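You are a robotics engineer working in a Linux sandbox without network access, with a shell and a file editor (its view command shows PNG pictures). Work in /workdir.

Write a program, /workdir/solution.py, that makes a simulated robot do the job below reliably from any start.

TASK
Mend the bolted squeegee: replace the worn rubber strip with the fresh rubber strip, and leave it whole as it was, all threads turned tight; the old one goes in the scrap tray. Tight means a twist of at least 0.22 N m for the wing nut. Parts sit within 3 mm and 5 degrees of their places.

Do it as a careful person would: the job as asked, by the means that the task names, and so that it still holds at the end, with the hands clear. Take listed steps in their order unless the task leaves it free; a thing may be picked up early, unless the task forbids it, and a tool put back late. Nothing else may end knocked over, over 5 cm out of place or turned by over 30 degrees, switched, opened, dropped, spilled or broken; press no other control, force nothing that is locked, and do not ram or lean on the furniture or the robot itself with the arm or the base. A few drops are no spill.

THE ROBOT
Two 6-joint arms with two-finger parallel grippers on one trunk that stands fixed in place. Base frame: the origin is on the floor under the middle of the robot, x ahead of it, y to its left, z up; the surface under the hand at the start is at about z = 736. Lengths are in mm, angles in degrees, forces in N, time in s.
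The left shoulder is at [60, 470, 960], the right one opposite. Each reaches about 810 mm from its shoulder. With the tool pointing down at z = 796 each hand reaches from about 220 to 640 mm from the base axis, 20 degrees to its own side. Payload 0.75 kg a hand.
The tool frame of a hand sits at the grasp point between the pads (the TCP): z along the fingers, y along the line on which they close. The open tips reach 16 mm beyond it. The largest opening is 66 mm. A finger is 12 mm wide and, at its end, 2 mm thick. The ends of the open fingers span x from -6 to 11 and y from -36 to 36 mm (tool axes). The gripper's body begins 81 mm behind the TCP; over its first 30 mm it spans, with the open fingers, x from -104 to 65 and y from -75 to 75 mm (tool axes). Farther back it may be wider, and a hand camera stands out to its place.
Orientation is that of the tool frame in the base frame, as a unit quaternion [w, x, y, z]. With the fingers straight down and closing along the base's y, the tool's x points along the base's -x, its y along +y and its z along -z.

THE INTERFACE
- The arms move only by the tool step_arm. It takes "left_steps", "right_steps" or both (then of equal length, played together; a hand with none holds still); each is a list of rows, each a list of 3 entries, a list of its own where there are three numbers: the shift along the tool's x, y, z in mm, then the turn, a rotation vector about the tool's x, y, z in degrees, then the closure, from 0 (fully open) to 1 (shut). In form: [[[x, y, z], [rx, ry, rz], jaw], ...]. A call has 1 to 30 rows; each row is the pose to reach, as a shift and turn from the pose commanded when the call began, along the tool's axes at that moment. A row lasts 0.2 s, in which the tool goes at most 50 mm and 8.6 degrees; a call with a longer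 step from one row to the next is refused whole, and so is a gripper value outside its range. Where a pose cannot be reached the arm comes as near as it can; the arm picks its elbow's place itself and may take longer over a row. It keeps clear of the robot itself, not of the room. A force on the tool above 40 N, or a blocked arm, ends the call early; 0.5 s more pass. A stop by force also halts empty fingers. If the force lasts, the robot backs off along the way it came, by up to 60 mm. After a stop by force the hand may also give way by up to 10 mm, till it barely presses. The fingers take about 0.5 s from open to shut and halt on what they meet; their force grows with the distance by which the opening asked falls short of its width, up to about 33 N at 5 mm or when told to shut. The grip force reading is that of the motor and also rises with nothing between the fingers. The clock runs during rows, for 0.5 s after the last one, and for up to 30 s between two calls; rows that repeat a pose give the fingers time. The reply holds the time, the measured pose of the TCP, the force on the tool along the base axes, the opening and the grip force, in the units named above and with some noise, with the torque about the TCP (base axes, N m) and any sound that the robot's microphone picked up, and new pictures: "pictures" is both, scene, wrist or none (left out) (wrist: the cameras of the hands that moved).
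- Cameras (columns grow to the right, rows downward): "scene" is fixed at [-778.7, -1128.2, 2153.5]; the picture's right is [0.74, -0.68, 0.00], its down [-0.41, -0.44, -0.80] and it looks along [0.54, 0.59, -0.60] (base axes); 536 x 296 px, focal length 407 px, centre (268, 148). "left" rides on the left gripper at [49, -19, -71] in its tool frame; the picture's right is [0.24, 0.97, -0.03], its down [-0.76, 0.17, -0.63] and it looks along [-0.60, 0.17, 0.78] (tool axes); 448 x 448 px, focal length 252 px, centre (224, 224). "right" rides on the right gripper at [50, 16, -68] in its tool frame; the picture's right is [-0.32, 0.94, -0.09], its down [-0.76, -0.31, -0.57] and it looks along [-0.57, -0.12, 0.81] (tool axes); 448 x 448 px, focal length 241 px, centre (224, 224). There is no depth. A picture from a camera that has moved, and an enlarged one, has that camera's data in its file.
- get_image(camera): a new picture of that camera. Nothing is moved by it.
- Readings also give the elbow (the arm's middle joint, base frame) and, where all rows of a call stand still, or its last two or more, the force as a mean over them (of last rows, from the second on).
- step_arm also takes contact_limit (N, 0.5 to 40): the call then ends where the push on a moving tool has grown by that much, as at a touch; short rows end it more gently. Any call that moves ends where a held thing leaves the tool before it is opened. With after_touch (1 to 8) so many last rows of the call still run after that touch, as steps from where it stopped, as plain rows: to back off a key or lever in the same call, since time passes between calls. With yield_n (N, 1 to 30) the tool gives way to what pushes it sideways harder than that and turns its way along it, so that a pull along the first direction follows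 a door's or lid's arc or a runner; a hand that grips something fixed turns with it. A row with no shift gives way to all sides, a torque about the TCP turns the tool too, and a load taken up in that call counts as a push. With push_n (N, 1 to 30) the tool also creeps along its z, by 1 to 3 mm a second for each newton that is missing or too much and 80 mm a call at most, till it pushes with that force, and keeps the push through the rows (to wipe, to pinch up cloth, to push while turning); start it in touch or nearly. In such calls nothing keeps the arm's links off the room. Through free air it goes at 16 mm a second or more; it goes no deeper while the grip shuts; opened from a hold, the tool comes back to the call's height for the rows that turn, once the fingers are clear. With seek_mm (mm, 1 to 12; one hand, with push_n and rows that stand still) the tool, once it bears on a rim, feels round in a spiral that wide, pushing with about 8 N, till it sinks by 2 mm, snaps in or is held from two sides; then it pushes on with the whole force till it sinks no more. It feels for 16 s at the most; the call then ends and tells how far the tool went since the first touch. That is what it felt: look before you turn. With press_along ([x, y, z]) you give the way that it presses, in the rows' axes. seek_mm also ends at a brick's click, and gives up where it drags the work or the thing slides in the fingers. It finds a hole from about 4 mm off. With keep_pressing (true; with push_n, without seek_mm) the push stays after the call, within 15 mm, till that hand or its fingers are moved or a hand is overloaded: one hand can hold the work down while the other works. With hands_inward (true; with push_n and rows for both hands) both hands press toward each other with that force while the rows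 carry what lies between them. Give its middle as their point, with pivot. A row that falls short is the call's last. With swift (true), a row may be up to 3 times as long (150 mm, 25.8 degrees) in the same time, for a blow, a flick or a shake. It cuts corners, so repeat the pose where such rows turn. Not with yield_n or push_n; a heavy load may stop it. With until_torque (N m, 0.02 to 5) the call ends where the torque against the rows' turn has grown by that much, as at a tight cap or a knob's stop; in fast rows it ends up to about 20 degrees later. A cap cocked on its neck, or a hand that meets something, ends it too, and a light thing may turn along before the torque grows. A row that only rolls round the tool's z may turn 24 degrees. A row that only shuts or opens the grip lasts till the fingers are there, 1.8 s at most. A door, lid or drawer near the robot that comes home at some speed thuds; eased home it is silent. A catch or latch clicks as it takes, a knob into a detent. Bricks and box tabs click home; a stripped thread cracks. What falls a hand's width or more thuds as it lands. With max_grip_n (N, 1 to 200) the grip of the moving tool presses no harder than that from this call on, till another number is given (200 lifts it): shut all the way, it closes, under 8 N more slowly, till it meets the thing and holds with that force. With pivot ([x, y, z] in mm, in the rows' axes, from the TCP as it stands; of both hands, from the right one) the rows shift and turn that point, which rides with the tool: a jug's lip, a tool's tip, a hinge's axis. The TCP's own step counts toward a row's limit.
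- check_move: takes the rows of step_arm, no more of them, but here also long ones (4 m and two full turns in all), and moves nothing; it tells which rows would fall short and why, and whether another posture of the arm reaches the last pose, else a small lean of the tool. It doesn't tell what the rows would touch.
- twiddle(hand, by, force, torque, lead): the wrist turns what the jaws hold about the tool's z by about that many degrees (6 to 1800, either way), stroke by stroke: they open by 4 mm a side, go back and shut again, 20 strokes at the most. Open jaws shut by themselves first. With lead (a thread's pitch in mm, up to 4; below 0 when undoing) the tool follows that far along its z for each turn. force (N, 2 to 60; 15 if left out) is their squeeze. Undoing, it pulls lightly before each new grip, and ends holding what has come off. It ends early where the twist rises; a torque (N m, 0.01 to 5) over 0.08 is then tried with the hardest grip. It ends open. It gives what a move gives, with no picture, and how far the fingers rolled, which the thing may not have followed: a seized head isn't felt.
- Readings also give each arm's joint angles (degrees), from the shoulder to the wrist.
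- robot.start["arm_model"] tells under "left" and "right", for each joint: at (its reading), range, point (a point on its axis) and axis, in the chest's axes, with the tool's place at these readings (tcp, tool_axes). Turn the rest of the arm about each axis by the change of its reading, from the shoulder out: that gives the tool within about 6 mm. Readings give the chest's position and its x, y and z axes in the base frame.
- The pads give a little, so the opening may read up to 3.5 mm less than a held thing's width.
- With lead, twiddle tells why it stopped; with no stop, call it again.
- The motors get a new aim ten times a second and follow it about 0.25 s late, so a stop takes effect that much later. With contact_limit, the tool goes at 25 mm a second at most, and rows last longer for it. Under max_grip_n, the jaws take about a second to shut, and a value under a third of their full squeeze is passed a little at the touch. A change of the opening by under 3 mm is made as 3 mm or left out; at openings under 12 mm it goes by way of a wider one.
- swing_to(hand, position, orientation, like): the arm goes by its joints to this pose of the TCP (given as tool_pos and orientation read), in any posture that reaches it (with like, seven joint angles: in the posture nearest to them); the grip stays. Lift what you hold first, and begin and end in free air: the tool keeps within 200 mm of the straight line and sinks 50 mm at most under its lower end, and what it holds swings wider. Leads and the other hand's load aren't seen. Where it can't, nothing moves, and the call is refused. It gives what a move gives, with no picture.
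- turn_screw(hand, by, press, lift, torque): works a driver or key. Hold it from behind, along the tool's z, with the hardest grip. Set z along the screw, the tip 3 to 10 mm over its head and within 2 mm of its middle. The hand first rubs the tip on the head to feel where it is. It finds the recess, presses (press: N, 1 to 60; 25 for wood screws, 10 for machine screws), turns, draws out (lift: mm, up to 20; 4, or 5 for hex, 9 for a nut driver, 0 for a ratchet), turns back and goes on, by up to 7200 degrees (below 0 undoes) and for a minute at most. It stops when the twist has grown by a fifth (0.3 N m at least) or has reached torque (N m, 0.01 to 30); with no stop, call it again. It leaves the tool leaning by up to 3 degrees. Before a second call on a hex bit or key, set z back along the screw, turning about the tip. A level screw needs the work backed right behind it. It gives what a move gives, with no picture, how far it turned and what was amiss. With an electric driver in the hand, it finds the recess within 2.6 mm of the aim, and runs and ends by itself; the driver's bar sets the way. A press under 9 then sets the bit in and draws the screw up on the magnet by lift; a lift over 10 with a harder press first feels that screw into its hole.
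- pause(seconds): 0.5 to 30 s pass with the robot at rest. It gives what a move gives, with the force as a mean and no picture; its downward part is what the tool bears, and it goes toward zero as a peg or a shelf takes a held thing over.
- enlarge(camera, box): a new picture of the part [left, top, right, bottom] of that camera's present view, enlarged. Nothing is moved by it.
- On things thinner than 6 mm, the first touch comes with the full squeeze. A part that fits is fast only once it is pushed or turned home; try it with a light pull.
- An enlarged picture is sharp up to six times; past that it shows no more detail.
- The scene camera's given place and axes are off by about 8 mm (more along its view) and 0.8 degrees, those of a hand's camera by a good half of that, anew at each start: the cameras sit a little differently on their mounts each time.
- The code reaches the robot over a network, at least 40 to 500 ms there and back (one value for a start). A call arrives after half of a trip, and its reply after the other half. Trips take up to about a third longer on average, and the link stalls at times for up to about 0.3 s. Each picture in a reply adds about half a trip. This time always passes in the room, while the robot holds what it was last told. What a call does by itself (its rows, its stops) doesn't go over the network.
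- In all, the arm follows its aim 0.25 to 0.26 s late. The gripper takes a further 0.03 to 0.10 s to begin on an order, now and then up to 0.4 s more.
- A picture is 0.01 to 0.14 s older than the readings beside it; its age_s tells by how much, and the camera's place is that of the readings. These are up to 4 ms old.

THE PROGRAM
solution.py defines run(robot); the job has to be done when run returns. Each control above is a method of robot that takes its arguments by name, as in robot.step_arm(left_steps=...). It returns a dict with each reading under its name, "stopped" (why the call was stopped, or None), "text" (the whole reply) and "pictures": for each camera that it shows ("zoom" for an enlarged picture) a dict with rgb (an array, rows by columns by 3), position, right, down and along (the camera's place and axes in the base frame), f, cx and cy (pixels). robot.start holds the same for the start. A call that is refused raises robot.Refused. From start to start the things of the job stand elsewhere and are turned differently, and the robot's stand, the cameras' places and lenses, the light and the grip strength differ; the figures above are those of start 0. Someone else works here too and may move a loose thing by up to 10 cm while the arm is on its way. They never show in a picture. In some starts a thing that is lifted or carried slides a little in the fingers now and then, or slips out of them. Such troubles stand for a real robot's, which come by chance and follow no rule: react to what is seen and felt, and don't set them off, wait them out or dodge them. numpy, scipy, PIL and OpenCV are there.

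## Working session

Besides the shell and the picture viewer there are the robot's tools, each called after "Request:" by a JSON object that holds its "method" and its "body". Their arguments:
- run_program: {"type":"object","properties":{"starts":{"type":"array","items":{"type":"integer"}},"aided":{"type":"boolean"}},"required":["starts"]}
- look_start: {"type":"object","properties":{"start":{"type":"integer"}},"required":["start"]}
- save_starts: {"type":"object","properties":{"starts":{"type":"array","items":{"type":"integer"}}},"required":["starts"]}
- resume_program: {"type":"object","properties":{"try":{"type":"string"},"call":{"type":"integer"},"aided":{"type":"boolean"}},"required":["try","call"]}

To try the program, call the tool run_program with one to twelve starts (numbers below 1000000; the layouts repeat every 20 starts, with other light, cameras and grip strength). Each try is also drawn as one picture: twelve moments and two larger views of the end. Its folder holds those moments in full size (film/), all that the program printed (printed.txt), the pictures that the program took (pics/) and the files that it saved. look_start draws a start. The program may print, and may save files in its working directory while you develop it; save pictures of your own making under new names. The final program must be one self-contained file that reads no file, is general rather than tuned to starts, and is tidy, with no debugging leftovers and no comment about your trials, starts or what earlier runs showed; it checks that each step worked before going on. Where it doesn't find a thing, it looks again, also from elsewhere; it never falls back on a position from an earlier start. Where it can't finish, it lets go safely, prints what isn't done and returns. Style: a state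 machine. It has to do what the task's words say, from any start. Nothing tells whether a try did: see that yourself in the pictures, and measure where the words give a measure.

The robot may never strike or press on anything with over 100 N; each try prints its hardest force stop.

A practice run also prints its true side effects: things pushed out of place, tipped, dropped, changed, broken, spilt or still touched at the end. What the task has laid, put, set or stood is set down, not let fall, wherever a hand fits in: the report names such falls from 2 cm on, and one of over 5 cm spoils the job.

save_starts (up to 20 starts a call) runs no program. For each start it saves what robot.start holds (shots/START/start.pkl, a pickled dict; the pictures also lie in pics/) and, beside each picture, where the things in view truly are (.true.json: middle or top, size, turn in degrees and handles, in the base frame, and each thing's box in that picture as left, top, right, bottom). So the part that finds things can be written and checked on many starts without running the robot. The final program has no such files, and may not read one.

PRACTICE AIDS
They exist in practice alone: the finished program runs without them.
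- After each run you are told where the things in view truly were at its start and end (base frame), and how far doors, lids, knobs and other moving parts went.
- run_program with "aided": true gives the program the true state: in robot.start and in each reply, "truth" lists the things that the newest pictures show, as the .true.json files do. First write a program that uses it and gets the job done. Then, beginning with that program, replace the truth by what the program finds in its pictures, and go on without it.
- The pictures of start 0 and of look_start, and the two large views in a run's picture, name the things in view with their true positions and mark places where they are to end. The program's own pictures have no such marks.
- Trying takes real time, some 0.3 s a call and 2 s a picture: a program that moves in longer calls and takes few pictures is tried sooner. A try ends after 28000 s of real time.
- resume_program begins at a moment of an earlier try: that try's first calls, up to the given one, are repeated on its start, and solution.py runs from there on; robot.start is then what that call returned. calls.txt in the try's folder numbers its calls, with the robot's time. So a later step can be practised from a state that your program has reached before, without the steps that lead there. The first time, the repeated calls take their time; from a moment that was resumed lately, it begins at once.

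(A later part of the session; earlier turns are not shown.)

```bash
cd /workdir && cat src/3_arm.py src/4_scene.py
```

```text
# -------------------------------------------------------------------- arms

JOINTS = [0, 1, 3, 4, 5, 6]                             # the moving joints among the seven readings
STIFFNESS = np.array([4.6, 4.6, 4., 2.4, 2.4, .22])     # N m for each degree that a joint trails
OPEN, TIPS = 66., 16.                                   # widest opening; fingertips beyond the TCP
REACH = 575.                                            # farthest that a wrist works from its shoulder


class Arm:
    """One arm with its camera. It aims beyond each goal by what friction holds back."""

    def __init__(self, robot, side):
        self.robot, self.side = robot, side
        model, chest = robot.start["arm_model"][side], np.array(robot.start["chest position"])
        self.home, self.limits = np.array(model["at"])[JOINTS], np.array(model["range"])[JOINTS]
        self.points, self.axes = np.array(model["point"])[JOINTS] + chest, unit(np.array(model["axis"])[JOINTS])
        self.tool_at_home = frame(model["tcp"] + chest, rotvec(np.transpose(model["tool_axes"])))
        self.camera = inv(self.tool_at_home) @ camera_pose(robot.start["pictures"][side])
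        self.wrist_place = apply(inv(self.tool_at_home), self.points[4])
        self.offsets = np.zeros(6)
        self.opening = OPEN
        self.note(robot.start)
        self.rest()

    def forward(self, angles):
        """The tool's pose at these joint angles, and how it changes with each."""
        pose, axes, points = np.eye(4), [], []
        for axis, point, turn in zip(self.axes, self.points, rot(self.axes * (angles - self.home)[:, None])):
            axes.append(pose[:3, :3] @ axis)
            points.append(apply(pose, point))
            pose = pose @ np.vstack([np.c_[turn, point - turn @ point], [0, 0, 0, 1]])
        pose = pose @ self.tool_at_home
        return pose, np.hstack([np.radians(np.cross(axes, pose[:3, 3] - points)), axes]).T

    def solve(self, goal, angles):
        """Joint readings, near the given ones, at which the tool truly stands at the goal."""
        for _ in range(60):
            pose, rates = self.forward(angles + self.offsets)
            miss = error(pose, goal)
            if abs(miss).max() < 1e-3:
                return angles
            step = np.linalg.solve(rates.T @ rates + 1e-3 * np.eye(6), rates.T @ miss)
            angles = angles + step * min(1, 15 / abs(step).max())
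        raise Setback(f"the {self.side} hand cannot reach its goal")

    def path(self, goal, step):
        """Joint angles along the straight way to the goal; the wrist rolls the way its range allows."""
        shift = goal[:3, 3] - self.pose[:3, 3]
        normal = np.cross(self.pose[:3, 2], goal[:3, 2])
        lean = unit(normal) * np.degrees(np.arctan2(norm(normal), self.pose[:3, 2] @ goal[:3, 2]))
        shares = np.linspace(0, 1, int(max(norm(shift) / step, norm(lean) / 6)) + 2)[1:]
        path = [self.angles]
        for share in shares:
            pose = frame(turn=lean * share) @ self.pose
            pose[:3, 3] = self.pose[:3, 3] + shift * share
            path.append(self.solve(pose, path[-1]))
        path = np.array(path)
        roll = heading(inv(pose) @ goal) * np.sign(self.axes[5] @ self.tool_at_home[:3, 2])
        path[1:, 5] += shares * (wrap(path[-1, 5] + roll) - path[-1, 5])
        return path

    def wrist(self, goal):
        """The last joint's angle at the goal. That of the left arm falls as the tool rolls about its z."""
        return self.path(goal, 100)[-1, 5]

    def handier(self, pose, wrist=0.):
        """The pose or its half turn, whichever brings the last joint nearer to the given angle."""
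        return min((pose, pose @ spin(180)), key=lambda goal: abs(self.wrist(goal) - wrist))

    def distance(self, place):
        return norm((place - self.points[0])[:2])

    def in_reach(self, pose):
        """The pose, shifted level as far as the arm needs to reach it."""
        out = apply(pose, self.wrist_place) - self.points[1]
        distance = np.clip(norm(out[:2]), 230, np.sqrt(REACH ** 2 - out[2] ** 2))
        return frame((*(unit(out[:2]) * distance - out[:2]), 0)) @ pose

    def note(self, reply):
        def read(name):
            return np.array(reply[f"{self.side}_{name}"], float)

        tool = frame(read("tool_pos"), Rotation.from_quat(np.roll(read("orientation"), -1)).as_rotvec(degrees=True))
        angles = read("joint angles")[JOINTS]
        pose, rates = self.forward(angles)
        self.angles = angles + np.linalg.solve(rates.T @ rates + .3 * np.eye(6), rates.T @ error(pose, tool))
        self.gap, self.twist = float(read("finger_gap")), -float(read("wrist_torque") @ tool[:3, 2])
        self.correct(self.offsets)

    def correct(self, offsets):
        """Takes the joints to stand this far from their readings."""
        self.offsets = offsets
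        self.pose, self.rates = self.forward(self.angles + offsets)

    def lead(self, angles, way):
        """How far the command has to run ahead of joints that move up (1) or down (-1), or rest (0)."""
        stretch = norm(self.forward(angles)[0][:2, 3] - self.points[0, :2]) / 1000 - .24
        rising = np.array([.12, .2 - 1.8 * stretch, .15, .12, .2, .2])
        falling = np.array([-.12, -1.3 - 5.5 * stretch, -.75, -.12, -.2, -.2])
        return (rising + falling) / 2 + way * (rising - falling) / 2

    def rest(self):
        """Commands the arm to where it stands, so that the commanded pose is known again."""
        angles = np.clip(self.angles + self.lead(self.angles, 0), *(self.limits + (1, -1)).T)
        pose = self.forward(angles)[0]
        try:
            self.note(self.robot.swing_to(
                hand=self.side, position=pose[:3, 3].tolist(), like=np.insert(angles, 2, 0).tolist(),
                orientation=np.roll(Rotation.from_matrix(pose[:3, :3]).as_quat(), 1).tolist()))
            self.command = pose
        except self.robot.Refused:
            self.command = self.forward(self.angles)[0]

    def play(self, rows, **options):
        """One call, of rows given as (pose relative to the commanded one, opening)."""
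        steps = [[pose[:3, 3].round(4).tolist(), rotvec(pose).round(4).tolist(), 1 - opening / OPEN] for pose, opening in rows]
        reply = self.robot.step_arm(**{f"{self.side}_steps": steps}, **options)
        self.note(reply)
        self.command, self.opening = self.command @ rows[-1][0], rows[-1][1]
        trouble = reply["stopped"] or next((f"{key}: {reply[key]}" for key in reply if "out of reach" in key), None)
        if trouble:
            self.rest()
            raise Setback(trouble)

    def aim(self, commands):
        """Commands these joint angles one after the other."""
        poses = [self.command]
        for angles in commands:
            last = poses[-1]
            change = inv(last) @ self.forward(angles)[0]
            count = int(max(norm(change[:3, 3]) / 48, norm(rotvec(change)) / 8.3)) + 1
            poses += [last @ frame(change[:3, 3] * k / count, rotvec(change) * k / count) for k in range(1, count + 1)]
        for first in range(1, len(poses), 20):
            self.play([(inv(self.command) @ pose, self.opening) for pose in poses[first:first + 20]])

    def move(self, goal, step=25., wiggle=0.):
        """Goes straight to the goal. A wiggle of the wrist, in degrees, keeps a part from binding on the studs."""
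        path = self.path(goal, step)
        ways = np.clip(np.diff(path, axis=0) * (len(path) - 1) / .15, -1, 1)
        commands = [angles + self.lead(angles, way) for angles, way in zip(path[1:], ways)]
        self.aim([angles + (0, 0, 0, 0, 0, wiggle * (-1) ** k) for k, angles in enumerate(commands)] + commands[-1:])

    def rise(self, height, step=10., wiggle=0.):
        self.move(up(height) @ self.pose, step, wiggle)

    def settle(self, goal, across=.4, height=1., lean=1., yaw=.5):
        """Nudges the fewest joints that will do until the tool is this near the goal."""
        allowed = np.array([across, across, height, lean, lean, yaw])
        boost = np.zeros(6)
        for _ in range(10):
            miss, rates = error(self.pose, goal) / allowed, self.rates / allowed[:, None]
            if max(norm(miss[:2]), *abs(miss[2:])) < 1:
                return
            steps = [np.linalg.lstsq(rates * used, miss, rcond=None)[0] * used for used in product((0, 1), repeat=6)][1:]
            step = min(steps, key=lambda s: norm(miss - rates @ s) ** 2 + norm(.09 * rates[:, s != 0]) ** 2)
            way, wanted = np.sign(step), self.angles + step
            command = wanted + self.lead(self.angles, way) + boost
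            self.aim([command + way * .3, command - way * [.12, .25, .25, .15, .2, .2]])
            boost += .5 * abs(way) * np.clip(wanted - self.angles, -.4, .4)

    def grip(self, opening, force=200):
        self.play([(np.eye(4), min(opening, OPEN))] * 3, max_grip_n=force)

    def roll(self, angle, step=23.5, **options):
        parts = int(abs(angle) / 179.99) + 1
        for _ in range(parts):
            angles = np.linspace(0, angle / parts, int(abs(angle) / parts / step) + 2)[1:]
            self.play([(spin(a), self.opening) for a in angles], **options)

    def press(self, force):
        """Bears straight down with about this force."""
        give = np.degrees(self.rates[2]) * -force / 1000 / STIFFNESS * [0, 1, 1, 0, 0, 0]
        self.aim([self.angles + self.lead(self.angles, np.sign(give)) + give] * 2)

    def wound_up(self):
        """The twist about the tool's z, as told by how far the wrist trails its command."""
        angles = self.solve(self.command, self.angles - self.offsets) + self.offsets
        return (self.angles - angles)[5] * STIFFNESS[5]

    def look(self):
        picture = self.robot.get_image(camera=self.side)["pictures"][self.side]
        return View(picture, self.pose @ self.camera, [(finger_shape(self.gap), self.pose)])

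    def zoom(self, view, point, half):
        centre = np.clip(view.pixel(apply(inv(view.eye), point)), half, view.size - half).astype(int)
        reply = self.robot.enlarge(camera=self.side, box=np.r_[centre - half, centre + half].tolist())
        return View(reply["pictures"]["zoom"], view.eye, view.fingers)

    def find_camera(self):
        """Measures where the camera sits on the hand, from the open fingers' outline."""
        view, shape, spread = self.look(), finger_shape(OPEN, FINGER), (3, 3, 3, .3, .3, .3)
        view.fingers = []
        guesses = [self.pose @ frame((x, y, 0)) for x in (-6, 0, 6) for y in (-5, 5)]
        pose = best_fit([view], shape, guesses, spread, (), (25, 14, 8, 4, 3))[0]
        pose[:3, :3] = self.pose[:3, :3]
        views = [view] + [self.zoom(view, apply(pose, (2, y, 4)), 56) for y in (-36, 36)]
        pose, share = fit(views, shape, pose, spread, (), (12, 6, 4, 3))
        if share > .5:
            self.camera = inv(pose) @ view.eye
        return share > .5


# ------------------------------------------------------------------- scene

TABLE_HEIGHT = 736.                      # until it has been measured

# How far a guess may be off (along and about the thing's axes), and how far edges are sought (pixels).
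SEARCHED = (15, 15, 12, 2, 2, 6), (14, 9, 6, 4, 3)
FALLEN = (6, 6, 6, 10, 10, 10), (12, 9, 6, 4, 3, 3)
ROUGH = (15, 15, 12, 2, 2, 6), (30, 20, 12, 7, 4, 3)
NEAR = (3, 3, 2, .5, .5, 3), (16, 10, 6, 4, 3)
SPUN = (1.5, 1.5, 1.5, .5, .5, 12), (9, 6, 4, 3)
HELD = (2, 2, 2, 3, 3, 3), (10, 6, 4, 3)


class Thing:
    """Something that lies loose, or rides on a carrier: another thing or a hand.

    sure is the share of its outline that has to show. bulk stands for it while other things are looked at.
    """

    def __init__(self, name, shape, sure, bulk=None):
        self.name, self.shape, self.sure, self.bulk = name, shape, sure, bulk
        self.carrier = self.local = None
        self.lost = False

    @property
    def pose(self):
        return self.local if self.carrier is None else self.carrier.pose @ self.local

    @property
    def known(self):
        return self.local is not None and getattr(self.carrier, "known", True)

    def put(self, pose):
        self.local = pose if self.carrier is None else inv(self.carrier.pose) @ pose

    def attach(self, carrier):
        pose = self.pose
        self.carrier = carrier
        self.put(pose)


class Part(Thing):
    """A part of the squeegee: its seat there, its spot on the board, and where the fingertips take it."""

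    def __init__(self, name, shape, sure, seat, spot, hold, yaw, width, bulk=None):
        super().__init__(name, shape, sure, bulk)
        self.seat, self.spot, self.hold = np.array([seat, spot, hold], float)
        self.yaw, self.width = yaw, width
        self.thread = 0.
        self.tight = self.astray = False


class Scene:
    """Where the things are, as far as the cameras have shown it."""

    def __init__(self):
        def strip(name, stuff, droop, x):
            return Part(name, strip_shape(stuff, droop), .55, (0, 0, STRIP_SEAT), (x, 0, REST_TOP), (-12, 0, 2.5), 90, 48)

        self.scale, self.table = 1., TABLE_HEIGHT
        self.handle = Thing("squeegee", handle_shape(), .55)
        self.board = Thing("parts board", board_shape(), .55)
        self.tray = Thing("scrap tray", tray_shape(TRAY_TOP), .45, tray_shape(TRAY_FLOOR))
        self.worn, self.fresh = strip("worn strip", WORN, FLAT, 127), strip("fresh strip", FRESH, RESTING, -93)
        self.bar = Part("clamp bar", bar_shape(), .45, (0, 0, BAR_SEAT), (-30, 0, REST_TOP), (0, 0, 2.2), 90, 24)
        self.nuts = [Part("wing nut", nut_shape(), .45, (0, y, NUT_SEAT), (70, 1.15 * y, BOARD_TOP), (0, 0, 6), 0,
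                          WING_SPAN, nut_room()) for y in STUDS]
        self.parts = [self.worn, self.fresh, self.bar, *self.nuts]
        self.things = [self.handle, self.board, self.tray, *self.parts]
        for part in (self.worn, self.bar, *self.nuts):
            self.seat(part)

    def resize(self, factor):
        self.scale *= factor
        for thing in (self.handle, self.board, *self.parts):
            thing.shape = moved(thing.shape, scale=factor)
            thing.bulk = thing.bulk and moved(thing.bulk, scale=factor)
        for part in self.parts:
            part.seat, part.spot, part.hold, part.width = (size * factor for size in (part.seat, part.spot, part.hold, part.width))
            if part.carrier is self.handle:
                self.seat(part)

    def bend(self, part, droop):
        if part in (self.worn, self.fresh):
            part.shape = moved(strip_shape(part.shape[0].stuff, droop), scale=self.scale)

    def seat(self, part):
        part.carrier, part.local = self.handle, frame(part.seat + (0, 0, part.thread))
        self.bend(part, FLAT)

    def whole(self, thing):
        """The thing's shape together with all that rides on it."""
        return thing.shape + [solid for part in self.parts if part.carrier is thing
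                              for solid in moved(part.bulk or part.shape, part.local)]

    def others(self, thing):
        return [(other.bulk or other.shape, other.pose) for other in self.things
                if other.known and not other.lost and thing not in (other, other.carrier)]

    def locate(self, thing, view, guesses, doubt, margin=0.):
        """Updates the thing's pose if the view shows it near one of the guesses; gives how well it does, or 0."""
        pose, share = best_fit([view], self.whole(thing), guesses, doubt[0], self.others(thing), doubt[1])
        if share < thing.sure + margin:
            return 0.
        thing.put(pose)
        return share

    def track(self, thing, view):
        """Finds the thing about where it was."""
        if isinstance(thing.carrier, Arm):
            return self.track_held(thing, view)
        if thing.carrier is self.handle:
            return self.track(self.handle, view) and (thing not in self.nuts or self.track_nut(thing, view))
        if thing in self.parts and thing.astray:
            return self.locate(thing, view, [thing.pose], FALLEN)
        if thing in self.nuts:
            return self.track_nut(thing, view)
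        return self.locate(thing, view, [level(thing.pose)], ROUGH if thing is self.tray else NEAR)

    def track_held(self, part, view):
        """A part can slide along the pads and turn between them."""
        arm = part.carrier
        slides = [arm.pose @ frame((x, 0, TIPS), (0, turn, 0)) @ up(-TIPS) @ part.local
                  for x, turn in product((0, -6, 6), (0, -15, 15))]
        return self.locate(part, view, slides[:1], HELD, .8 - part.sure) or self.locate(part, view, slides, FALLEN)

    def track_nut(self, nut, view):
        share = self.locate(nut, view, [level(nut.pose) @ spin(angle) for angle in range(0, 180, 20)], SPUN)
        if share and nut.carrier is self.handle:
            aside = frame((*(nut.local[:2, 3] - nut.seat[:2]), 0))
            self.handle.local, nut.local = self.handle.local @ aside, inv(aside) @ nut.local
        return share

    def search(self, thing, view, place, span):
        """Finds the thing anywhere within span of a place."""
        ground = frame((*place, self.table + (BOARD_TOP if thing in self.parts else 0)))
        postures = [ground]
        if thing in self.nuts:
            postures += [ground @ frame((0, 0, HUB_WIDTH / 2), (0, 90, 0)) @ spin(roll) for roll in (-18, 18)]
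        guesses = [guess for pose in postures for guess in view.search(self.whole(thing), pose, self.others(thing), span, span / 70)]
        if thing is self.board:
            guesses.append(level(self.fresh.pose) @ frame(-self.fresh.spot))
        fallen = thing in self.parts and thing.astray
        if not self.locate(thing, view, guesses, FALLEN if fallen else SEARCHED, .15):
            return 0.
        middle = frame(thing.shape[0].middle)
        return self.locate(thing, view, [thing.pose, thing.pose @ middle @ spin(180) @ inv(middle)], HELD)


def calibrate(arm, sights):
    """Joint offsets and a size factor that make all sights of each standing thing agree, and what is left over.

    A sight is (thing, joint readings, the thing's pose in the camera).
    """
    things = list(dict.fromkeys(thing for thing, _, _ in sights))

    def pose_of(thing, unknowns):
        x, y, z, yaw = unknowns[7:].reshape(-1, 4)[things.index(thing)]
        return level(thing.pose) @ frame((x, y, z), (0, 0, yaw))

    def misses(unknowns):
        found = []
        for thing, angles, seen in sights:
            seen = frame(seen[:3, 3] * (1 + unknowns[6] / 100), rotvec(seen))
            miss = error(arm.forward(angles + unknowns[:6])[0] @ arm.camera @ seen, pose_of(thing, unknowns))
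            found.append(miss / (.5, .5, .5, .3, .3, .25))
        return np.r_[unknowns[:7] / (.3, .5, .7, 1, 1.2, 3, 8), np.ravel(found)]

    result = least_squares(misses, np.zeros(7 + 4 * len(things)), loss="soft_l1")
    return result.x[:6], 1 + result.x[6] / 100, {thing: pose_of(thing, result.x) for thing in things}, result.fun[7:].std()
```

```bash
cd /workdir && cat src/5_job.py
```

```text
# --------------------------------------------------------------------- job

CRUISE = 100.         # height of a travelling TCP over the table
HOLD_DOWN = 14.       # N that keep the squeegee from turning with a tight nut
TIGHT = .5            # N m as read; the wrist's friction is part of that
SETBACKS = 30


class Job:
    """The state machine. Each state is a method that does one step, checks it and returns the next state."""

    def __init__(self, robot):
        self.left, self.right = Arm(robot, "left"), Arm(robot, "right")
        self.scene = Scene()
        self.part = None
        self.surveyed = False
        self.setbacks = 0

    # ---- looking

    def observe(self, thing, arm):
        """Looks at a thing, and once more, closer, if it doesn't show."""
        view = arm.look()
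        if not self.scene.track(thing, view) and not self.scene.track(thing, arm.zoom(view, thing.pose[:3, 3], 160)):
            thing.lost = True
            raise Setback(f"the {thing.name} is not where it was")
        return view

    def sight(self, thing):
        view = self.left.look()
        if not self.scene.locate(thing, view, [thing.pose], ROUGH):
            raise Setback(f"the {thing.name} is not where it was")
        return thing, self.left.angles, inv(view.eye) @ thing.pose

    def find(self, thing, arm, near=None):
        """Looks for a thing from one place after another, beginning near a given thing or where it was last."""
        scene, side = self.scene, np.sign(arm.points[0, 1])
        height = 120 if thing in scene.nuts else 240
        first = thing.pose[:2, 3] if thing.known else near.pose[:2, 3] if near else np.array([400, 180 * side])
        shifts = sorted(product(np.arange(-240, 241, height), repeat=2), key=norm)
        for (x, y), yaw in product(shifts, (0, 60 * side)):
            place = first + (.7 * x, y)
            if 150 < place[0] < 620 and -150 < side * place[1] < 720:
                self.travel(arm, arm.in_reach(over(up(scene.table), (np.clip(place[0], 270, 480), place[1], height), yaw, 20)))
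                if scene.search(thing, arm.look(), place, 1.15 * height):
                    thing.lost = False
                    return
        raise Setback(f"the {thing.name} is nowhere to be seen")

    def find_again(self, thing):
        """Finds a lost thing: on the studs if it was there, or else wherever it has got to."""
        scene, arm = self.scene, self.arm_for(thing)
        if thing.carrier is scene.handle:
            self.find(scene.handle, arm)
            for yaw in (0, -60, 60):
                self.travel(arm, arm.in_reach(over(np.eye(4), thing.pose[:3, 3] + (0, 0, 60), yaw)))
                if scene.track(thing, arm.look()):
                    thing.lost = False
                    return
        if thing in scene.parts:
            thing.attach(None)
            thing.astray = True
            scene.bend(thing, RESTING / 2)
        self.find(thing, arm, scene.fresh if thing is scene.board else None)
        if thing in scene.parts and self.on_studs(thing):
            thing.attach(scene.handle)
            thing.astray = False

    def on_studs(self, part):
        local = inv(self.scene.handle.pose) @ part.pose
        square = part in self.scene.nuts or abs(wrap(heading(local), 180)) < 3
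        return square and tilt(local) < 12 and norm(local[:2, 3] - part.seat[:2]) < 3 and local[2, 3] < part.seat[2] + 9

    # ---- moving and holding

    def arm_for(self, thing):
        scene = self.scene
        far = thing is scene.worn and thing.carrier is not scene.handle and thing.pose[1, 3] < 0
        return self.right if far or thing is scene.tray else self.left

    def held(self, arm):
        return next((part for part in self.scene.parts if part.carrier is arm), None)

    def travel(self, arm, goal):
        """Goes up, across and down to the goal."""
        cruise = self.scene.table + CRUISE
        if norm(error(arm.pose, goal)[:2]) > 12:
            if arm.pose[2, 3] < cruise - 10:
                arm.rise(cruise - arm.pose[2, 3], 15)
            if goal[2, 3] < cruise - 10:
                arm.move(up(cruise - goal[2, 3]) @ goal)
        arm.move(goal, 25 if goal[2, 3] > cruise - 10 else 12)

    def withdraw(self, arm):
        self.travel(arm, over(up(self.scene.table), (300, .9 * arm.points[0, 1], 250)))

    def grasp(self, part):
        """The tool's pose for taking a part."""
        return over(part.pose if part.astray else level(part.pose), part.hold + (0, 0, TIPS), part.yaw)

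    def straddle(self, arm, thing, goal, opening):
        """Brings the open fingers round a thing, looking on the way. goal() is the tool's pose by the latest look."""
        arm.opening = min(opening, OPEN)
        self.travel(arm, up(30) @ goal())
        self.observe(thing, arm)
        arm.move(up(20) @ goal(), 8)
        arm.move(goal(), 6)
        self.observe(thing, arm)
        arm.settle(goal(), across=.7, yaw=1.)

    @staticmethod
    def close(arm, width):
        arm.grip(0)
        if not -6 < arm.gap - width < 2.5:
            raise Setback(f"the fingers shut on {arm.gap:.0f} mm, not on {width:.0f} mm")

    def tool_for(self, pose):
        """Where the tool stands when the held part has this pose."""
        return pose @ inv(self.part.local)

    def lift_off(self, height, step, wiggle):
        """Lifts the gripped part off the studs, and puts it back if the squeegee does not stay behind."""
        scene, arm, part, handle = self.scene, self.left, self.part, self.scene.handle
        start, seat, before = arm.pose, part.local, level(handle.pose)
        part.attach(arm)
        scene.bend(part, HANGING)
        arm.move(up(height) @ start, step, wiggle)
        arm.move(frame(-.8 * part.width * before[:3, 0]) @ up(height) @ start, 8)
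        if not scene.track(handle, arm.look()) or tilt(handle.pose) > 3 or norm(error(before, handle.pose)[:3]) > 8:
            arm.move(up(height) @ start, 8)
            arm.move(start, 1, wiggle / 2)
            handle.put(before)
            scene.seat(part)
            part.local, part.lost = seat, True
            raise Setback(f"the squeegee came along with the {part.name}")

    # ---- turning nuts

    def face_nut(self, way):
        """Straddles the nut with room for a half turn: way is 1 to screw on, -1 to undo. Gives the wrist's angle."""
        arm, nut = self.left, self.part
        square = arm.handier(self.grasp(nut) @ spin(heading(nut.local)), 90 * way)
        wrist = way * np.clip(way * arm.wrist(square) + (0, 35, -35)[self.setbacks % 3], 25, 150)
        facing = square @ spin(arm.wrist(square) - wrist)
        self.straddle(arm, nut, lambda: frame(self.grasp(nut)[:3, 3], rotvec(facing)), nut.width + 12)
        return wrist

    def stroke(self, way, wrist, **options):
        """Takes the nut by its wing tips and turns it to half a turn from the given wrist angle."""
        arm, nut = self.left, self.part
        grasp = self.grasp(nut)
        phase = heading(inv(arm.pose) @ grasp)
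        arm.settle(grasp @ spin(-phase), across=1., height=1.8, lean=1.5, yaw=5.)
        lead_in = way * ((way * phase + 15) % 180 - 15)
        if abs(lead_in) > 3:
            arm.roll(lead_in)
        self.close(arm, nut.width)
        arm.roll(arm.angles[5] - wrist + 180 * way, **options)

    def swing_back(self, wrist):
        """Opens, turns back and gives the nut's height over its seat."""
        arm, nut = self.left, self.part
        arm.grip(nut.width + 12)
        arm.roll(arm.angles[5] - wrist)
        self.observe(nut, arm)
        return nut.local[2, 3] - nut.seat[2]

    def bear_on_hub(self, way):
        """Takes the straddled nut by its hub, for a strong twist, and holds the squeegee down through it."""
        arm, nut = self.left, self.part
        grasp = arm.handier(self.grasp(nut) @ spin(90), 75 * way)
        arm.roll(arm.angles[5] - arm.wrist(grasp))
        arm.settle(grasp @ frame((-2, 0, -.5)), across=.8, lean=1.5, yaw=5.)
        self.close(arm, HUB_WIDTH * self.scene.scale)
        arm.press(HOLD_DOWN)

    # ---- states

    def survey(self):
        """Finds the things, and from several views of them their size and the left arm's true posture."""
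        scene, arm = self.scene, self.left
        self.right.rise(max(0., scene.table + 240 - self.right.pose[2, 3]), 25)
        self.withdraw(self.right)
        self.find(scene.handle, arm)
        sights, measured = [], False
        for place, yaw in (((10, 0, 150), 0), ((0, -60, 100), 0), ((0, -30, 100), -70), ((0, 60, 100), -70), ((0, 60, 100), 20)):
            arm.move(arm.in_reach(over(level(scene.handle.pose), place, yaw)))
            measured = measured or arm.find_camera()
            sights.append(self.sight(scene.handle))
        self.find(scene.fresh, arm)
        for place, yaw in (((0, 0, 110), 0), ((-12, 40, 70), -80)):
            arm.move(arm.handier(arm.in_reach(over(level(scene.fresh.pose), place, yaw))))
            sights.append(self.sight(scene.fresh))
        offsets, factor, poses, left_over = calibrate(arm, sights)
        if not measured or left_over > 2 + self.setbacks / 3:
            raise Setback("the views of the table do not agree")
        arm.correct(offsets)
        scene.resize(factor)
        for thing, pose in poses.items():
            thing.put(pose)
        scene.table = scene.handle.pose[2, 3]
        self.surveyed = scene.board.lost = scene.tray.lost = True
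        return self.choose

    def choose(self):
        """Picks the next step from where the parts are."""
        scene, handle = self.scene, self.scene.handle
        for thing in scene.things:
            if thing.lost and not isinstance(thing.carrier, Arm):
                self.find_again(thing)
                if not self.held(self.right) and self.arm_for(thing) is self.right:
                    self.withdraw(self.right)
        dismantling = scene.worn.carrier is handle
        if dismantling:
            due = next(part for part in (*scene.nuts, scene.bar, scene.worn) if part.carrier is handle)
        else:
            due = next((part for part in scene.parts if not self.done(part)), None)
        self.part = self.held(self.right) or self.held(self.left) or next((part for part in scene.parts if part.astray), due)

        if self.part is None:
            return self.inspect
        if self.part.carrier is self.right:
            return self.scrap
        out_of_reach = max(self.left.distance(apply(handle.pose, nut.seat)) for nut in scene.nuts) - REACH
        if self.part.carrier is self.left:
            if self.part is not due or self.part.lost or self.part.astray or out_of_reach > 20:
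                return self.park
            return self.hand_over if due is scene.worn else self.fit_on
        if out_of_reach > 0:
            return self.draw_near
        if self.part.carrier is handle and self.part in scene.nuts:
            return self.unscrew if dismantling or self.part.astray else self.screw_on
        return self.pick

    def done(self, part):
        if part is self.scene.worn:
            return part.carrier is self.scene.tray
        return part.carrier is self.scene.handle and (part.tight or part not in self.scene.nuts)

    def draw_near(self):
        """Slides the squeegee by its grip till the left hand reaches all the studs."""
        scene, arm, handle = self.scene, self.left, self.scene.handle
        end = min((-1, 1), key=lambda side: arm.distance(apply(handle.pose, (0, side, 0))))
        farthest = max((apply(handle.pose, nut.seat) for nut in scene.nuts), key=arm.distance)
        width, place = 31.5 * scene.scale, np.multiply((60.2, 55 * end, 32), scene.scale)
        self.straddle(arm, handle, lambda: over(level(handle.pose), place, -90 * end, -15), width + 16)
        self.close(arm, width)
        handle.lost = True
        shift = frame((*unit((arm.points[0] - farthest)[:2]) * min(arm.distance(farthest) - REACH + 20, 45), 0))
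        arm.move(shift @ arm.pose, 5)
        handle.put(shift @ handle.pose)
        arm.grip(width + 16)
        return self.choose

    def unscrew(self):
        """Turns a nut up till it rises no more, and lifts it off."""
        scene, arm, nut = self.scene, self.left, self.part
        nut.astray = nut.tight = False
        rise = PITCH * scene.scale / 2
        wrist = self.face_nut(-1)
        heights = [nut.local[2, 3] - nut.seat[2]]
        if heights[0] < 2:
            self.bear_on_hub(-1)
            arm.roll(-100, 12)
            arm.press(0)
            heights = [self.swing_back(wrist)]
        while True:
            self.stroke(-1, wrist)
            lags = rise * np.arange(len(heights)) - heights
            if len(heights) > 2 and heights[-1] > 4 and lags[-2:].mean() - np.median(lags[-8:-2]) > rise:
                break
            if len(heights) > 24:
                raise Setback("the wing nut does not come up its stud")
            heights.append(self.swing_back(wrist))
        nut.thread = np.mean(heights[-2:])
        nut.put(frame(nut.pose[:3, 3] * (0, 0, 1) + arm.pose[:3, 3] * (1, 1, 0), (0, 0, heading(arm.pose))))
        self.lift_off(12, 2, 0)
        return self.choose

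    def pick(self):
        """Takes up a part, with the wrist turned so that it can also set it on the studs."""
        scene, part = self.scene, self.part
        arm = self.arm_for(part)

        def strain(turn):
            grasp = self.grasp(part) @ spin(turn)
            seated = self.left.in_reach(level(scene.handle.pose) @ frame(part.seat) @ inv(part.pose) @ grasp)
            return max(abs(arm.wrist(grasp)), abs(arm.wrist(seated)) if part in (scene.fresh, scene.bar) else 0)

        along = 0 if part in scene.nuts else 8 if part is scene.worn else -4.5
        offset = spin(min((0, 180), key=strain)) @ frame((along, 0, 0))
        self.straddle(arm, part, lambda: self.grasp(part) @ offset, part.width + 14)
        self.close(arm, part.width)
        if part.carrier is scene.handle:
            self.lift_off(*((26, 1, 1.5) if part is scene.bar else (40, .3, 4)))
        else:
            part.attach(arm)
            scene.bend(part, HANGING)
            arm.rise(25, 4)
        part.astray = False
        self.observe(part, arm)
        return self.choose

    def park(self):
        """Sets the held part down on its spot on the parts board."""
        scene, arm, part = self.scene, self.left, self.part

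        def goal(turn):
            return self.tool_for(level(scene.board.pose) @ frame(part.spot, (0, 0, turn)))

        turn = min((0, 180), key=lambda turn: abs(arm.wrist(goal(turn))))
        self.travel(arm, up(60) @ goal(turn))
        scene.track(part, self.observe(scene.board, arm))
        arm.move(up(10) @ goal(turn), 12)
        arm.move(up(-.5) @ goal(turn), 2)
        part.attach(None)
        part.lost = part.astray = False
        scene.bend(part, RESTING)
        arm.grip(part.width + 10)
        arm.rise(30)
        self.observe(part, arm)
        return self.choose

    def hand_over(self):
        """Holds the worn strip on edge between the arms, where the right hand takes it beside the left."""
        scene, left, right, worn = self.scene, self.left, self.right, self.part
        right.grip(OPEN)
        right.move(over(up(scene.table), (300, -330, 250)))
        right.find_camera()
        place = (350, 0, scene.table + 180)
        offer = left.handier(frame(place, (90, 0, 0)))
        self.travel(left, frame((0, 120, 0)) @ over(np.eye(4), place, heading(left.pose) + 180))
        left.move(frame((0, 120, 0)) @ offer)
        left.move(offer)
        scene.bend(worn, FLAT)
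        self.observe(worn, left)
        taken_at = apply(inv(worn.local), (4.5, 0, TIPS))[1]
        hold = frame((worn.hold[0], taken_at - 27 * np.sign(taken_at), 10 * scene.scale - TIPS), (0, 0, 90))
        hold = inv(worn.pose) @ right.handier(worn.pose @ hold) @ frame((-4.5, 0, 0))
        right.move(worn.pose @ hold @ up(-120))
        for distance in (70, 25):
            right.move(worn.pose @ hold @ up(-distance))
            if not scene.locate(worn, right.look(), [worn.pose], ROUGH):
                raise Setback("the right hand does not see the worn strip")
        right.move(worn.pose @ hold @ up(-15), 8)
        right.move(worn.pose @ hold, 5)
        right.settle(worn.pose @ hold, 1.2, 1.2, 1.5, 1.5)
        self.close(right, worn.width)
        worn.attach(right)
        left.grip(OPEN)
        left.move(left.pose @ up(-120))
        self.withdraw(left)
        return self.scrap

    def scrap(self):
        """Lays the worn strip in the tray."""
        scene, arm, worn = self.scene, self.right, self.part
        middle = frame(worn.shape[0].middle)
        upside_down = worn.local[2, 2] > 0

        def goal(turn):
            lying = frame((0, 0, TRAY_FLOOR + 7), (0, 0, turn)) @ frame(turn=(0, 180 * upside_down, 0))
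            return self.tool_for(level(scene.tray.pose) @ lying @ inv(middle))

        turn = min((0, 180), key=lambda turn: abs(arm.wrist(arm.in_reach(goal(turn)))))
        arm.move(arm.in_reach(up(160) @ goal(turn)))
        scene.bend(worn, -HANGING if upside_down else HANGING)
        for height in (100, 50):
            arm.move(arm.in_reach(up(height) @ goal(turn)))
            scene.track(worn, self.observe(scene.tray, arm))
        arm.move(up(38) @ goal(turn), 8)
        arm.move(goal(turn), 5)
        worn.attach(None)
        worn.put(worn.pose @ middle @ frame(turn=(180 * upside_down, 0, 0)) @ inv(middle))
        worn.lost, worn.astray = False, True
        scene.bend(worn, FLAT)
        arm.grip(worn.width + 7)
        arm.rise(90)
        self.observe(worn, arm)
        if norm(apply(inv(scene.tray.pose) @ worn.pose, middle[:3, 3]) - (0, 0, TRAY_FLOOR)) > 22:
            raise Setback("the worn strip does not lie in the tray")
        worn.attach(scene.tray)
        worn.astray = False
        self.withdraw(arm)
        return self.choose

    def fit_on(self):
        """Lowers the held part over the studs. A nut is also given its first turn."""
        scene, arm, part = self.scene, self.left, self.part
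        nut, turn = part in scene.nuts, 0.
        top = (STUD_TOP + 6 * (part is scene.fresh)) * scene.scale
        bottom = part.seat[2] + part.thread

        def goal(height, aside=0.):
            return self.tool_for(level(scene.handle.pose) @ frame((aside, part.seat[1], height), (0, 0, turn)))

        if nut:
            turn = wrap(150 - 25 * (self.setbacks % 3) - arm.wrist(goal(top)))
        self.travel(arm, goal(top + 14, 0 if nut else -36))
        self.observe(part, arm)
        self.observe(scene.handle, arm)
        arm.move(goal(top + 5), 8)
        for _ in range(2):
            arm.settle(goal(top + 5), yaw=.3)
            scene.track(scene.handle, self.observe(part, arm))
        arm.settle(goal(top + 5), yaw=.3)
        arm.move(goal(bottom - .5), .8, 1.5)
        if (inv(scene.handle.pose) @ part.pose)[2, 3] > bottom + 2.5:
            arm.move(goal(top + 10), .5, 3)
            raise Setback(f"the {part.name} does not go onto the studs")
        scene.seat(part)
        if nut:
            arm.press(5)
            arm.roll(arm.angles[5] + 140)
            arm.press(0)
        arm.grip(part.width + 12)
        arm.rise(30)
        self.observe(part, arm)
        return self.choose

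    def screw_on(self):
        """Runs a nut down by its wings, and tightens it by its hub."""
        scene, arm, nut = self.scene, self.left, self.part
        fall = PITCH * scene.scale / 2
        wrist = self.face_nut(1)
        heights = [nut.local[2, 3] - nut.seat[2]]
        while np.median((heights - fall * np.arange(len(heights))[::-1])[-5:]) > 1.4:
            if len(heights) > 6 and np.mean(heights[-7:-5]) - np.mean(heights[-2:]) < 2 * fall:
                nut.astray = True
                raise Setback("the wing nut does not run down its stud")
            self.stroke(1, wrist)
            heights.append(self.swing_back(wrist))
        for _ in range(8):
            self.bear_on_hub(1)
            end, twist = max(arm.angles[5] - 160, -150), 0
            while arm.angles[5] > end and twist < TIGHT:
                arm.roll(18 if twist < .25 else 8)
                twist = (arm.twist + arm.wound_up()) / 2
            arm.press(0)
            if self.swing_back(wrist) < 1.5 and twist >= TIGHT:
                nut.tight = True
                return self.choose
        raise Setback("the wing nut does not get tight")

    def inspect(self):
        """Looks the mended squeegee over, and takes the hand away."""
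        scene, arm = self.scene, self.left
        self.travel(arm, arm.in_reach(over(level(scene.handle.pose), (0, 0, 130))))
        self.observe(scene.handle, arm)
        self.withdraw(arm)
        print("Done: the fresh strip is clamped, the wing nuts are tight and the worn strip is in the scrap tray.")

    def recover(self):
        """Notes what the hands still hold, and gets them clear of the work and of each other."""
        for arm in (self.right, self.left):
            part = self.held(arm)
            if part and abs(arm.gap - part.width) > 6:
                part.lost = True
                if arm.gap < 2.5:
                    part.attach(None)
            if not self.held(arm):
                arm.grip(max(arm.opening, arm.gap + 12 * (arm.opening == 0), 46))
            if arm.pose[2, 2] > -.5:
                arm.move(arm.pose @ up(-60))
                self.withdraw(arm)
            elif arm is self.right and not self.held(arm):
                self.withdraw(arm)
            else:
                arm.rise(max(0., self.scene.table + CRUISE - arm.pose[2, 3]))
        return self.choose if self.surveyed else self.survey

    def give_up(self):
        """Sets down what is held, takes the hands away and tells what is not done."""
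        for arm, set_down in ((self.right, self.scrap), (self.left, self.park)):
            self.part = self.held(arm)
            with suppress(Setback, arm.robot.Refused):
                if self.part:
                    set_down()
            with suppress(Setback, arm.robot.Refused):
                if self.held(arm):
                    arm.rise(self.scene.table + 65 - arm.pose[2, 3], 5)
            with suppress(Setback, arm.robot.Refused):
                arm.grip(OPEN)
                self.withdraw(arm)
        for part in self.scene.parts:
            if not self.done(part):
                print(f"Not done: the {part.name} is not", "in the scrap tray." if part is self.scene.worn else "fast in its place.")


def run(robot):
    job = Job(robot)
    state = job.survey
    while state:
        try:
            state = state()
        except (Setback, robot.Refused) as trouble:
            print(f"Setback in {state.__name__}: {trouble}")
            job.setbacks += 1
            state = job.recover if job.setbacks < SETBACKS else job.give_up
```

```bash
cd /workdir && cat dev/harness.py dev/e2.py dev/lg.py dev/sub.py dev/mm.py dev/raw.py dev/spins.py; ls runs | tail -20; cat summ.py
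```

```text
import sys,pickle,time,traceback,os,types,io
sys.path.insert(0,'/workdir/dev')
from base import Log
import numpy as np, cv2
import main as M
from main import inv,rotvec,heading,level,error,apply
np.set_printoptions(precision=1,suppress=True,linewidth=220)
STATES='survey unscrew pick park hand_over scrap fit_on screw_on tighten finish recover draw_near stand_up start_nut inspect give_up'.split()
def overlay(view,solids,pose,others,k=2):
    im=cv2.resize(view.rgb.astype(np.uint8),None,fx=k,fy=k,interpolation=cv2.INTER_CUBIC)
    try:
        P,px,n,a,b=view.edges(solids,pose,others,3);seen,w=view.match(px,n,a,b,3);good=(w>.3)&(abs(((seen-px)*n).sum(1))<1.2)
        for p,g in zip(px,good): cv2.circle(im,tuple(np.round(((p+.5)*k-.5)*8).astype(int)),9,(0,255,255) if g else (255,0,0),-1,cv2.LINE_AA,3)
    except Exception: pass
    return im
class P(pickle.Pickler):
    def persistent_id(s,o): return 'robot' if isinstance(o,Log) else None
def go(robot,resume=None,exp=None):
    real=sys.stdout;sys.stdout=open('out.txt','w',buffering=1);R=Log(robot);G={};os.makedirs('st',exist_ok=True);fits=open('fits.pkl','wb')
    def wrap(cls,name,after):
        f=getattr(cls,name)
        def g(*a,**k):
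            n=R.n;r=f(*a,**k);after(r,n,*a,**k);return r
        g.__name__=name;setattr(cls,name,g)
    wrap(M.Arm,'move',lambda r,n,s,goal,*a,**k:print(R.n,s.side[0],'move',goal[:3,3],'err',error(s.pose,goal),'q5',round(s.angles[5])))
    wrap(M.Arm,'settle',lambda r,n,s,goal,*a,**k:R.n>n and print(R.n,s.side[0],'settle',R.n-n,error(s.pose,goal)))
    wrap(M.Arm,'grip',lambda r,n,s,o,*a,**k:print(R.n,s.side[0],'grip',round(o),s.gap))
    wrap(M.Arm,'roll',lambda r,n,s,o,*a,**k:print(R.n,'roll',round(o),'q5',round(s.angles[5]),'tw %.2f %.2f'%(s.twist,s.wound_up()),s.pose[:3,3],s.gap))
    wrap(M.Arm,'press',lambda r,n,s,o,*a,**k:print(R.n,'press',o,s.pose[:3,3]))
    wrap(M.Arm,'find_camera',lambda r,n,s:print(R.n,'camera',r,s.camera[:3,3]))
    wrap(M,'calibrate',lambda r,n,*a:print('CAL',r[0],round(r[1],3),'left over',round(r[3],2)))
    def bf(r,n,views,solids,guesses,*a): G['fit']=(r,views,solids,guesses,a)
    wrap(M,'best_fit',bf)
    def loc(r,n,s,thing,view,*a,**k):
        (pose,share),views,solids,guesses,st=G['fit']
        if pose is None: print(R.n,'  SEE',thing.name,'no guess');return
        g=min(guesses,key=lambda g:np.abs(error(g,pose)).sum())
        print(R.n,'  SEE',thing.name,'%.2f'%share,'' if r else 'FAIL',pose[:3,3],'h %.1f'%heading(pose),'d',error(g,pose),('loc '+str(thing.local[:3,3])) if thing.carrier else '')
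        pickle.dump((R.n,thing.name,cv2.imencode('.jpg',overlay(views[0],solids,pose,st[1])[...,::-1],[1,80])[1],share,pose,views[0].eye,guesses,st[0],st[2:],[[([(x.points.astype('f4'),x.stuff,x.traced) for x in so],T) for so,T in B] for B in([(solids,pose)],st[1],views[0].fingers)]),fits);fits.flush()
    wrap(M.Scene,'locate',loc)
    get=R.get_image
    def gi(**k):
        o=get(**k)
        if 'truth' in o: print(R.n,'    true',' '.join('%s%s/%.0f/%s'%(x['name'][:2],[round(c) for c in x['centre']],x['yaw'],x.get('tilt')) for x in o['truth'] if x['name'][:2] in('wi','cl','fr','wo','bo')))
        return o
    R.get_image=gi
    for name in STATES:
        if hasattr(M.Job,name):
            def mk(name,f):
                def g(s,*a):
                    print(R.n,'=== STATE',name,s.part and s.part.name)
                    with open(f'st/{R.n}.pkl','wb') as h: P(h).dump((s.__dict__,name))
                    try: return f(s,*a)
                    except M.Setback as e: print(R.n,'!!! SETBACK',name,e);real.write(f'{R.n} {name}: {str(e)[:45]}; ');raise
                g.__name__=name;return g
            setattr(M.Job,name,mk(name,getattr(M.Job,name)))
    if resume:
        u=pickle.Unpickler(open(resume,'rb'));u.persistent_load=lambda i:R;d,name=u.load();R.n=int(os.path.basename(resume)[:-4])
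        M.Job.__init__=lambda s,r:s.__dict__.update(d);sv=M.Job.survey
        def first(s): M.Job.survey=sv;return getattr(s,name)
        M.Job.survey=first
    t=time.process_time();M.SETBACKS=int(open('/workdir/dev/limit').read())
    try:
        if exp:
            import importlib;j=M.Job(R);importlib.import_module(exp).go(j,R)
        else: M.run(R)
    except Exception: traceback.print_exc(file=sys.stdout);real.write("")
    print('END cpu',time.process_time()-t);real.write(os.popen('tail -n 2 out.txt | head -n 1').read()[:60])
from main import *
def tr(R,side='left'):
    o=R.r.get_image(camera=side);d={x['name'][:2]:x for x in o['truth']}
    print('   ',*[(k,d[k]['centre'],d[k]['yaw'],d[k]['tilt'],d[k]['foot_top_z']) for k in('bo','wo') if k in d])
    return d['bo']['tilt']
def wig(L,goal,step,amp,period=4):
    path=L.path(goal,step)
    ways=np.clip(np.diff(path,axis=0)*(len(path)-1)/.15,-1,1)
    a6=np.array(amp,float);dq=np.linalg.solve(L.rates,np.r_[L.pose[:3,:3]@a6[:3],L.pose[:3,:3]@a6[3:]])
    cm=[a+L.lead(a,w)+dq*np.cos(2*np.pi*(k+1)/period) for k,(a,w) in enumerate(zip(path[1:],ways))]
    P=[L.forward(c)[0] for c in cm+[path[-1]+L.lead(path[-1],ways[-1])]]
    for f in range(0,len(P),20): L.play([(inv(L.command)@p,L.opening) for p in P[f:f+20]],**({'swift':True} if amp[5]>4 and period==2 else {}))
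def go(j,R):
    s,L=j.scene,j.left
    j.part=w=s.worn
    for amp,step,per in TR:
        print('TRIAL',amp,step,per)
        off=inv(j.grasp(w))@L.handier(j.grasp(w))@frame((-4.5,0,0))
        j.straddle(L,w,lambda:j.grasp(w)@off,w.width+14);j.close(L,w.width);T0=L.pose
        for h in (7,11,15,19,24):
            wig(L,up(h)@T0,step if h>7 else .5,amp,per)
            print(h,error(T0,L.pose),end='')
            if tr(R)>3: break
        wig(L,T0,1.,(0,0,0,0,0,2))
        L.grip(58);L.rise(30)
TR=(((0,0,0,0,0,4),.3,2),((0,0,0,0,0,4),.07,2),((0,0,0,0,0,7),.2,2),((0,0,0,0,0,11),.2,2),((0,0,0,0,0,2),.07,2),((0,0,0,0,0,8),.07,4))
import sys,glob,re
d=glob.glob(f'/workdir/runs/{int(sys.argv[1]):03d}_start{sys.argv[2]}')[0];a,b=map(int,sys.argv[3].split('-'));keep=sys.argv[4].split(',') if len(sys.argv)>4 else []
for l in open(d+'/out.txt'):
    m=re.match(r'(\d+) ',l)
    if m and a<=int(m.group(1))<=b:
        if '  true' in l:
            t=[x for x in re.findall(r'\w\w\[.*?\]/\S+',l) if x[:2] in keep]
            if t: print('     ',*t)
        else: print(re.sub(r' +',' ',l.rstrip())[:230])
import glob
def sub(a,b,n=1):
    hits=[f for f in sorted(glob.glob('/workdir/src/*.py')) if a in open(f).read()]
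    assert len(hits)==1,(hits,a)
    s=open(hits[0]).read();assert n==0 or s.count(a)==n,(s.count(a),a);open(hits[0],'w').write(s.replace(a,b))
def method(name,text,indent=4):
    import re
    pat=re.compile(r'^'+' '*indent+r'def '+name+r'\(.*?(?=^ {0,%d}[^\s]|\Z)'%indent,re.S|re.M)
    hits=[f for f in sorted(glob.glob('/workdir/src/*.py')) if pat.search(open(f).read())]
    assert len(hits)==1,(hits,name)
    s=open(hits[0]).read();assert len(pat.findall(s))==1,name
    old=pat.search(s).group(0);tail=old[len(old.rstrip('\n')):]
    open(hits[0],'w').write(pat.sub(lambda m:(text.strip('\n')+tail) if text.strip() else '',s))
# mm.py cols size run:start:ids[o] ...   (o = overlay)
import sys; sys.path.insert(0,'/workdir/dev')
from ov import *
ims=[];lab=[]
for a in sys.argv[3:]:
    r,s,ids=a.split(':');o=ids.endswith('o');ids=ids.rstrip('o')
    ids=[i for x in ids.split(',') for i in range(int(x.split('-')[0]),int(x.split('-')[-1])+1)];d=rundir(r,s)
    if o:
        for f in fits(d):
            if f[0] in ids: ims.append(cv2.imdecode(f[2],1)[...,::-1]);lab.append('s%s %d %s %.2f'%(s,f[0],f[1],f[3]))
    else:
        for x in pics(d):
            if x[0] in ids: ims.append(x[2]['rgb']);lab.append(f's{s} {x[0]}')
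mont(ims,int(sys.argv[1]),int(sys.argv[2]),lab)
import sys; sys.path.insert(0,'/workdir/dev')
from show import *
L=load(rundir(sys.argv[1],sys.argv[2]));a,b=map(int,sys.argv[3].split('-'));h=sys.argv[4] if len(sys.argv)>4 else 'left'
for i in range(a,b+1):
    n,kw,o,t=L[i]
    if 't' in o: print(i,n[:5],o['t'],o[h+'_tool_pos'],'F',o[h+'_ft_force'],'T',o[h+'_wrist_torque'],'gap',o[h+'_finger_gap'],o[h+'_finger_force'],'q5',o[h+'_joint angles'][-1],o['stopped'] or '',{k:v for k,v in o.items() if not k.startswith(('left_','right_','chest')) and k not in('t','text','truth','pictures','stopped')} or '')
import sys,glob,re
for d in sorted(glob.glob(f'/workdir/runs/{int(sys.argv[1]):03d}_start*')):
    last=None;out=[]
    for l in open(d+'/out.txt'):
        m=re.match(r'(\d+) +SEE squeegee \S+ +\[(.*?)\] h (\S+)',l)
        if m:
            p=[float(x) for x in m.group(2).split()];h=float(m.group(3))
            if last and (abs((h-last[1]+180)%360-180)>5 or abs(p[0]-last[0][0])+abs(p[1]-last[0][1])>16) and int(m.group(1))>40: out.append('%s:%.0f/%.0f,%.0f'%(m.group(1),(h-last[1]+180)%360-180,p[0]-last[0][0],p[1]-last[0][1]))
            last=p,h
    print(d.split('_')[-1],*out)
009_start4
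010_start4
011_start4
012_start4
013_start4
014_start4
015_start0
015_start14
015_start4
016_start0
016_start14
017_start0
018_start0
019_start0
020_start0
021_start0
021_start13
021_start14
021_start6
022_start6
import json,pickle,sys
for s in map(int,sys.argv[1:]):
    t=json.load(open(f'shots/{s}/pics/000_scene.true.json'))['things']
    d=pickle.load(open(f'shots/{s}/start.pkl','rb'))
    print('==',s,d['left_tool_pos'],d['right_tool_pos'],d['chest position'],d['pictures']['scene']['position'],d['pictures']['scene']['f'])
    for x in t:
        if x['name'] in('scrap',): continue
        print('   ',x['name'],x.get('centre'),x['size'],x['yaw'],x.get('tilt'),x.get('foot_top_z'))
```

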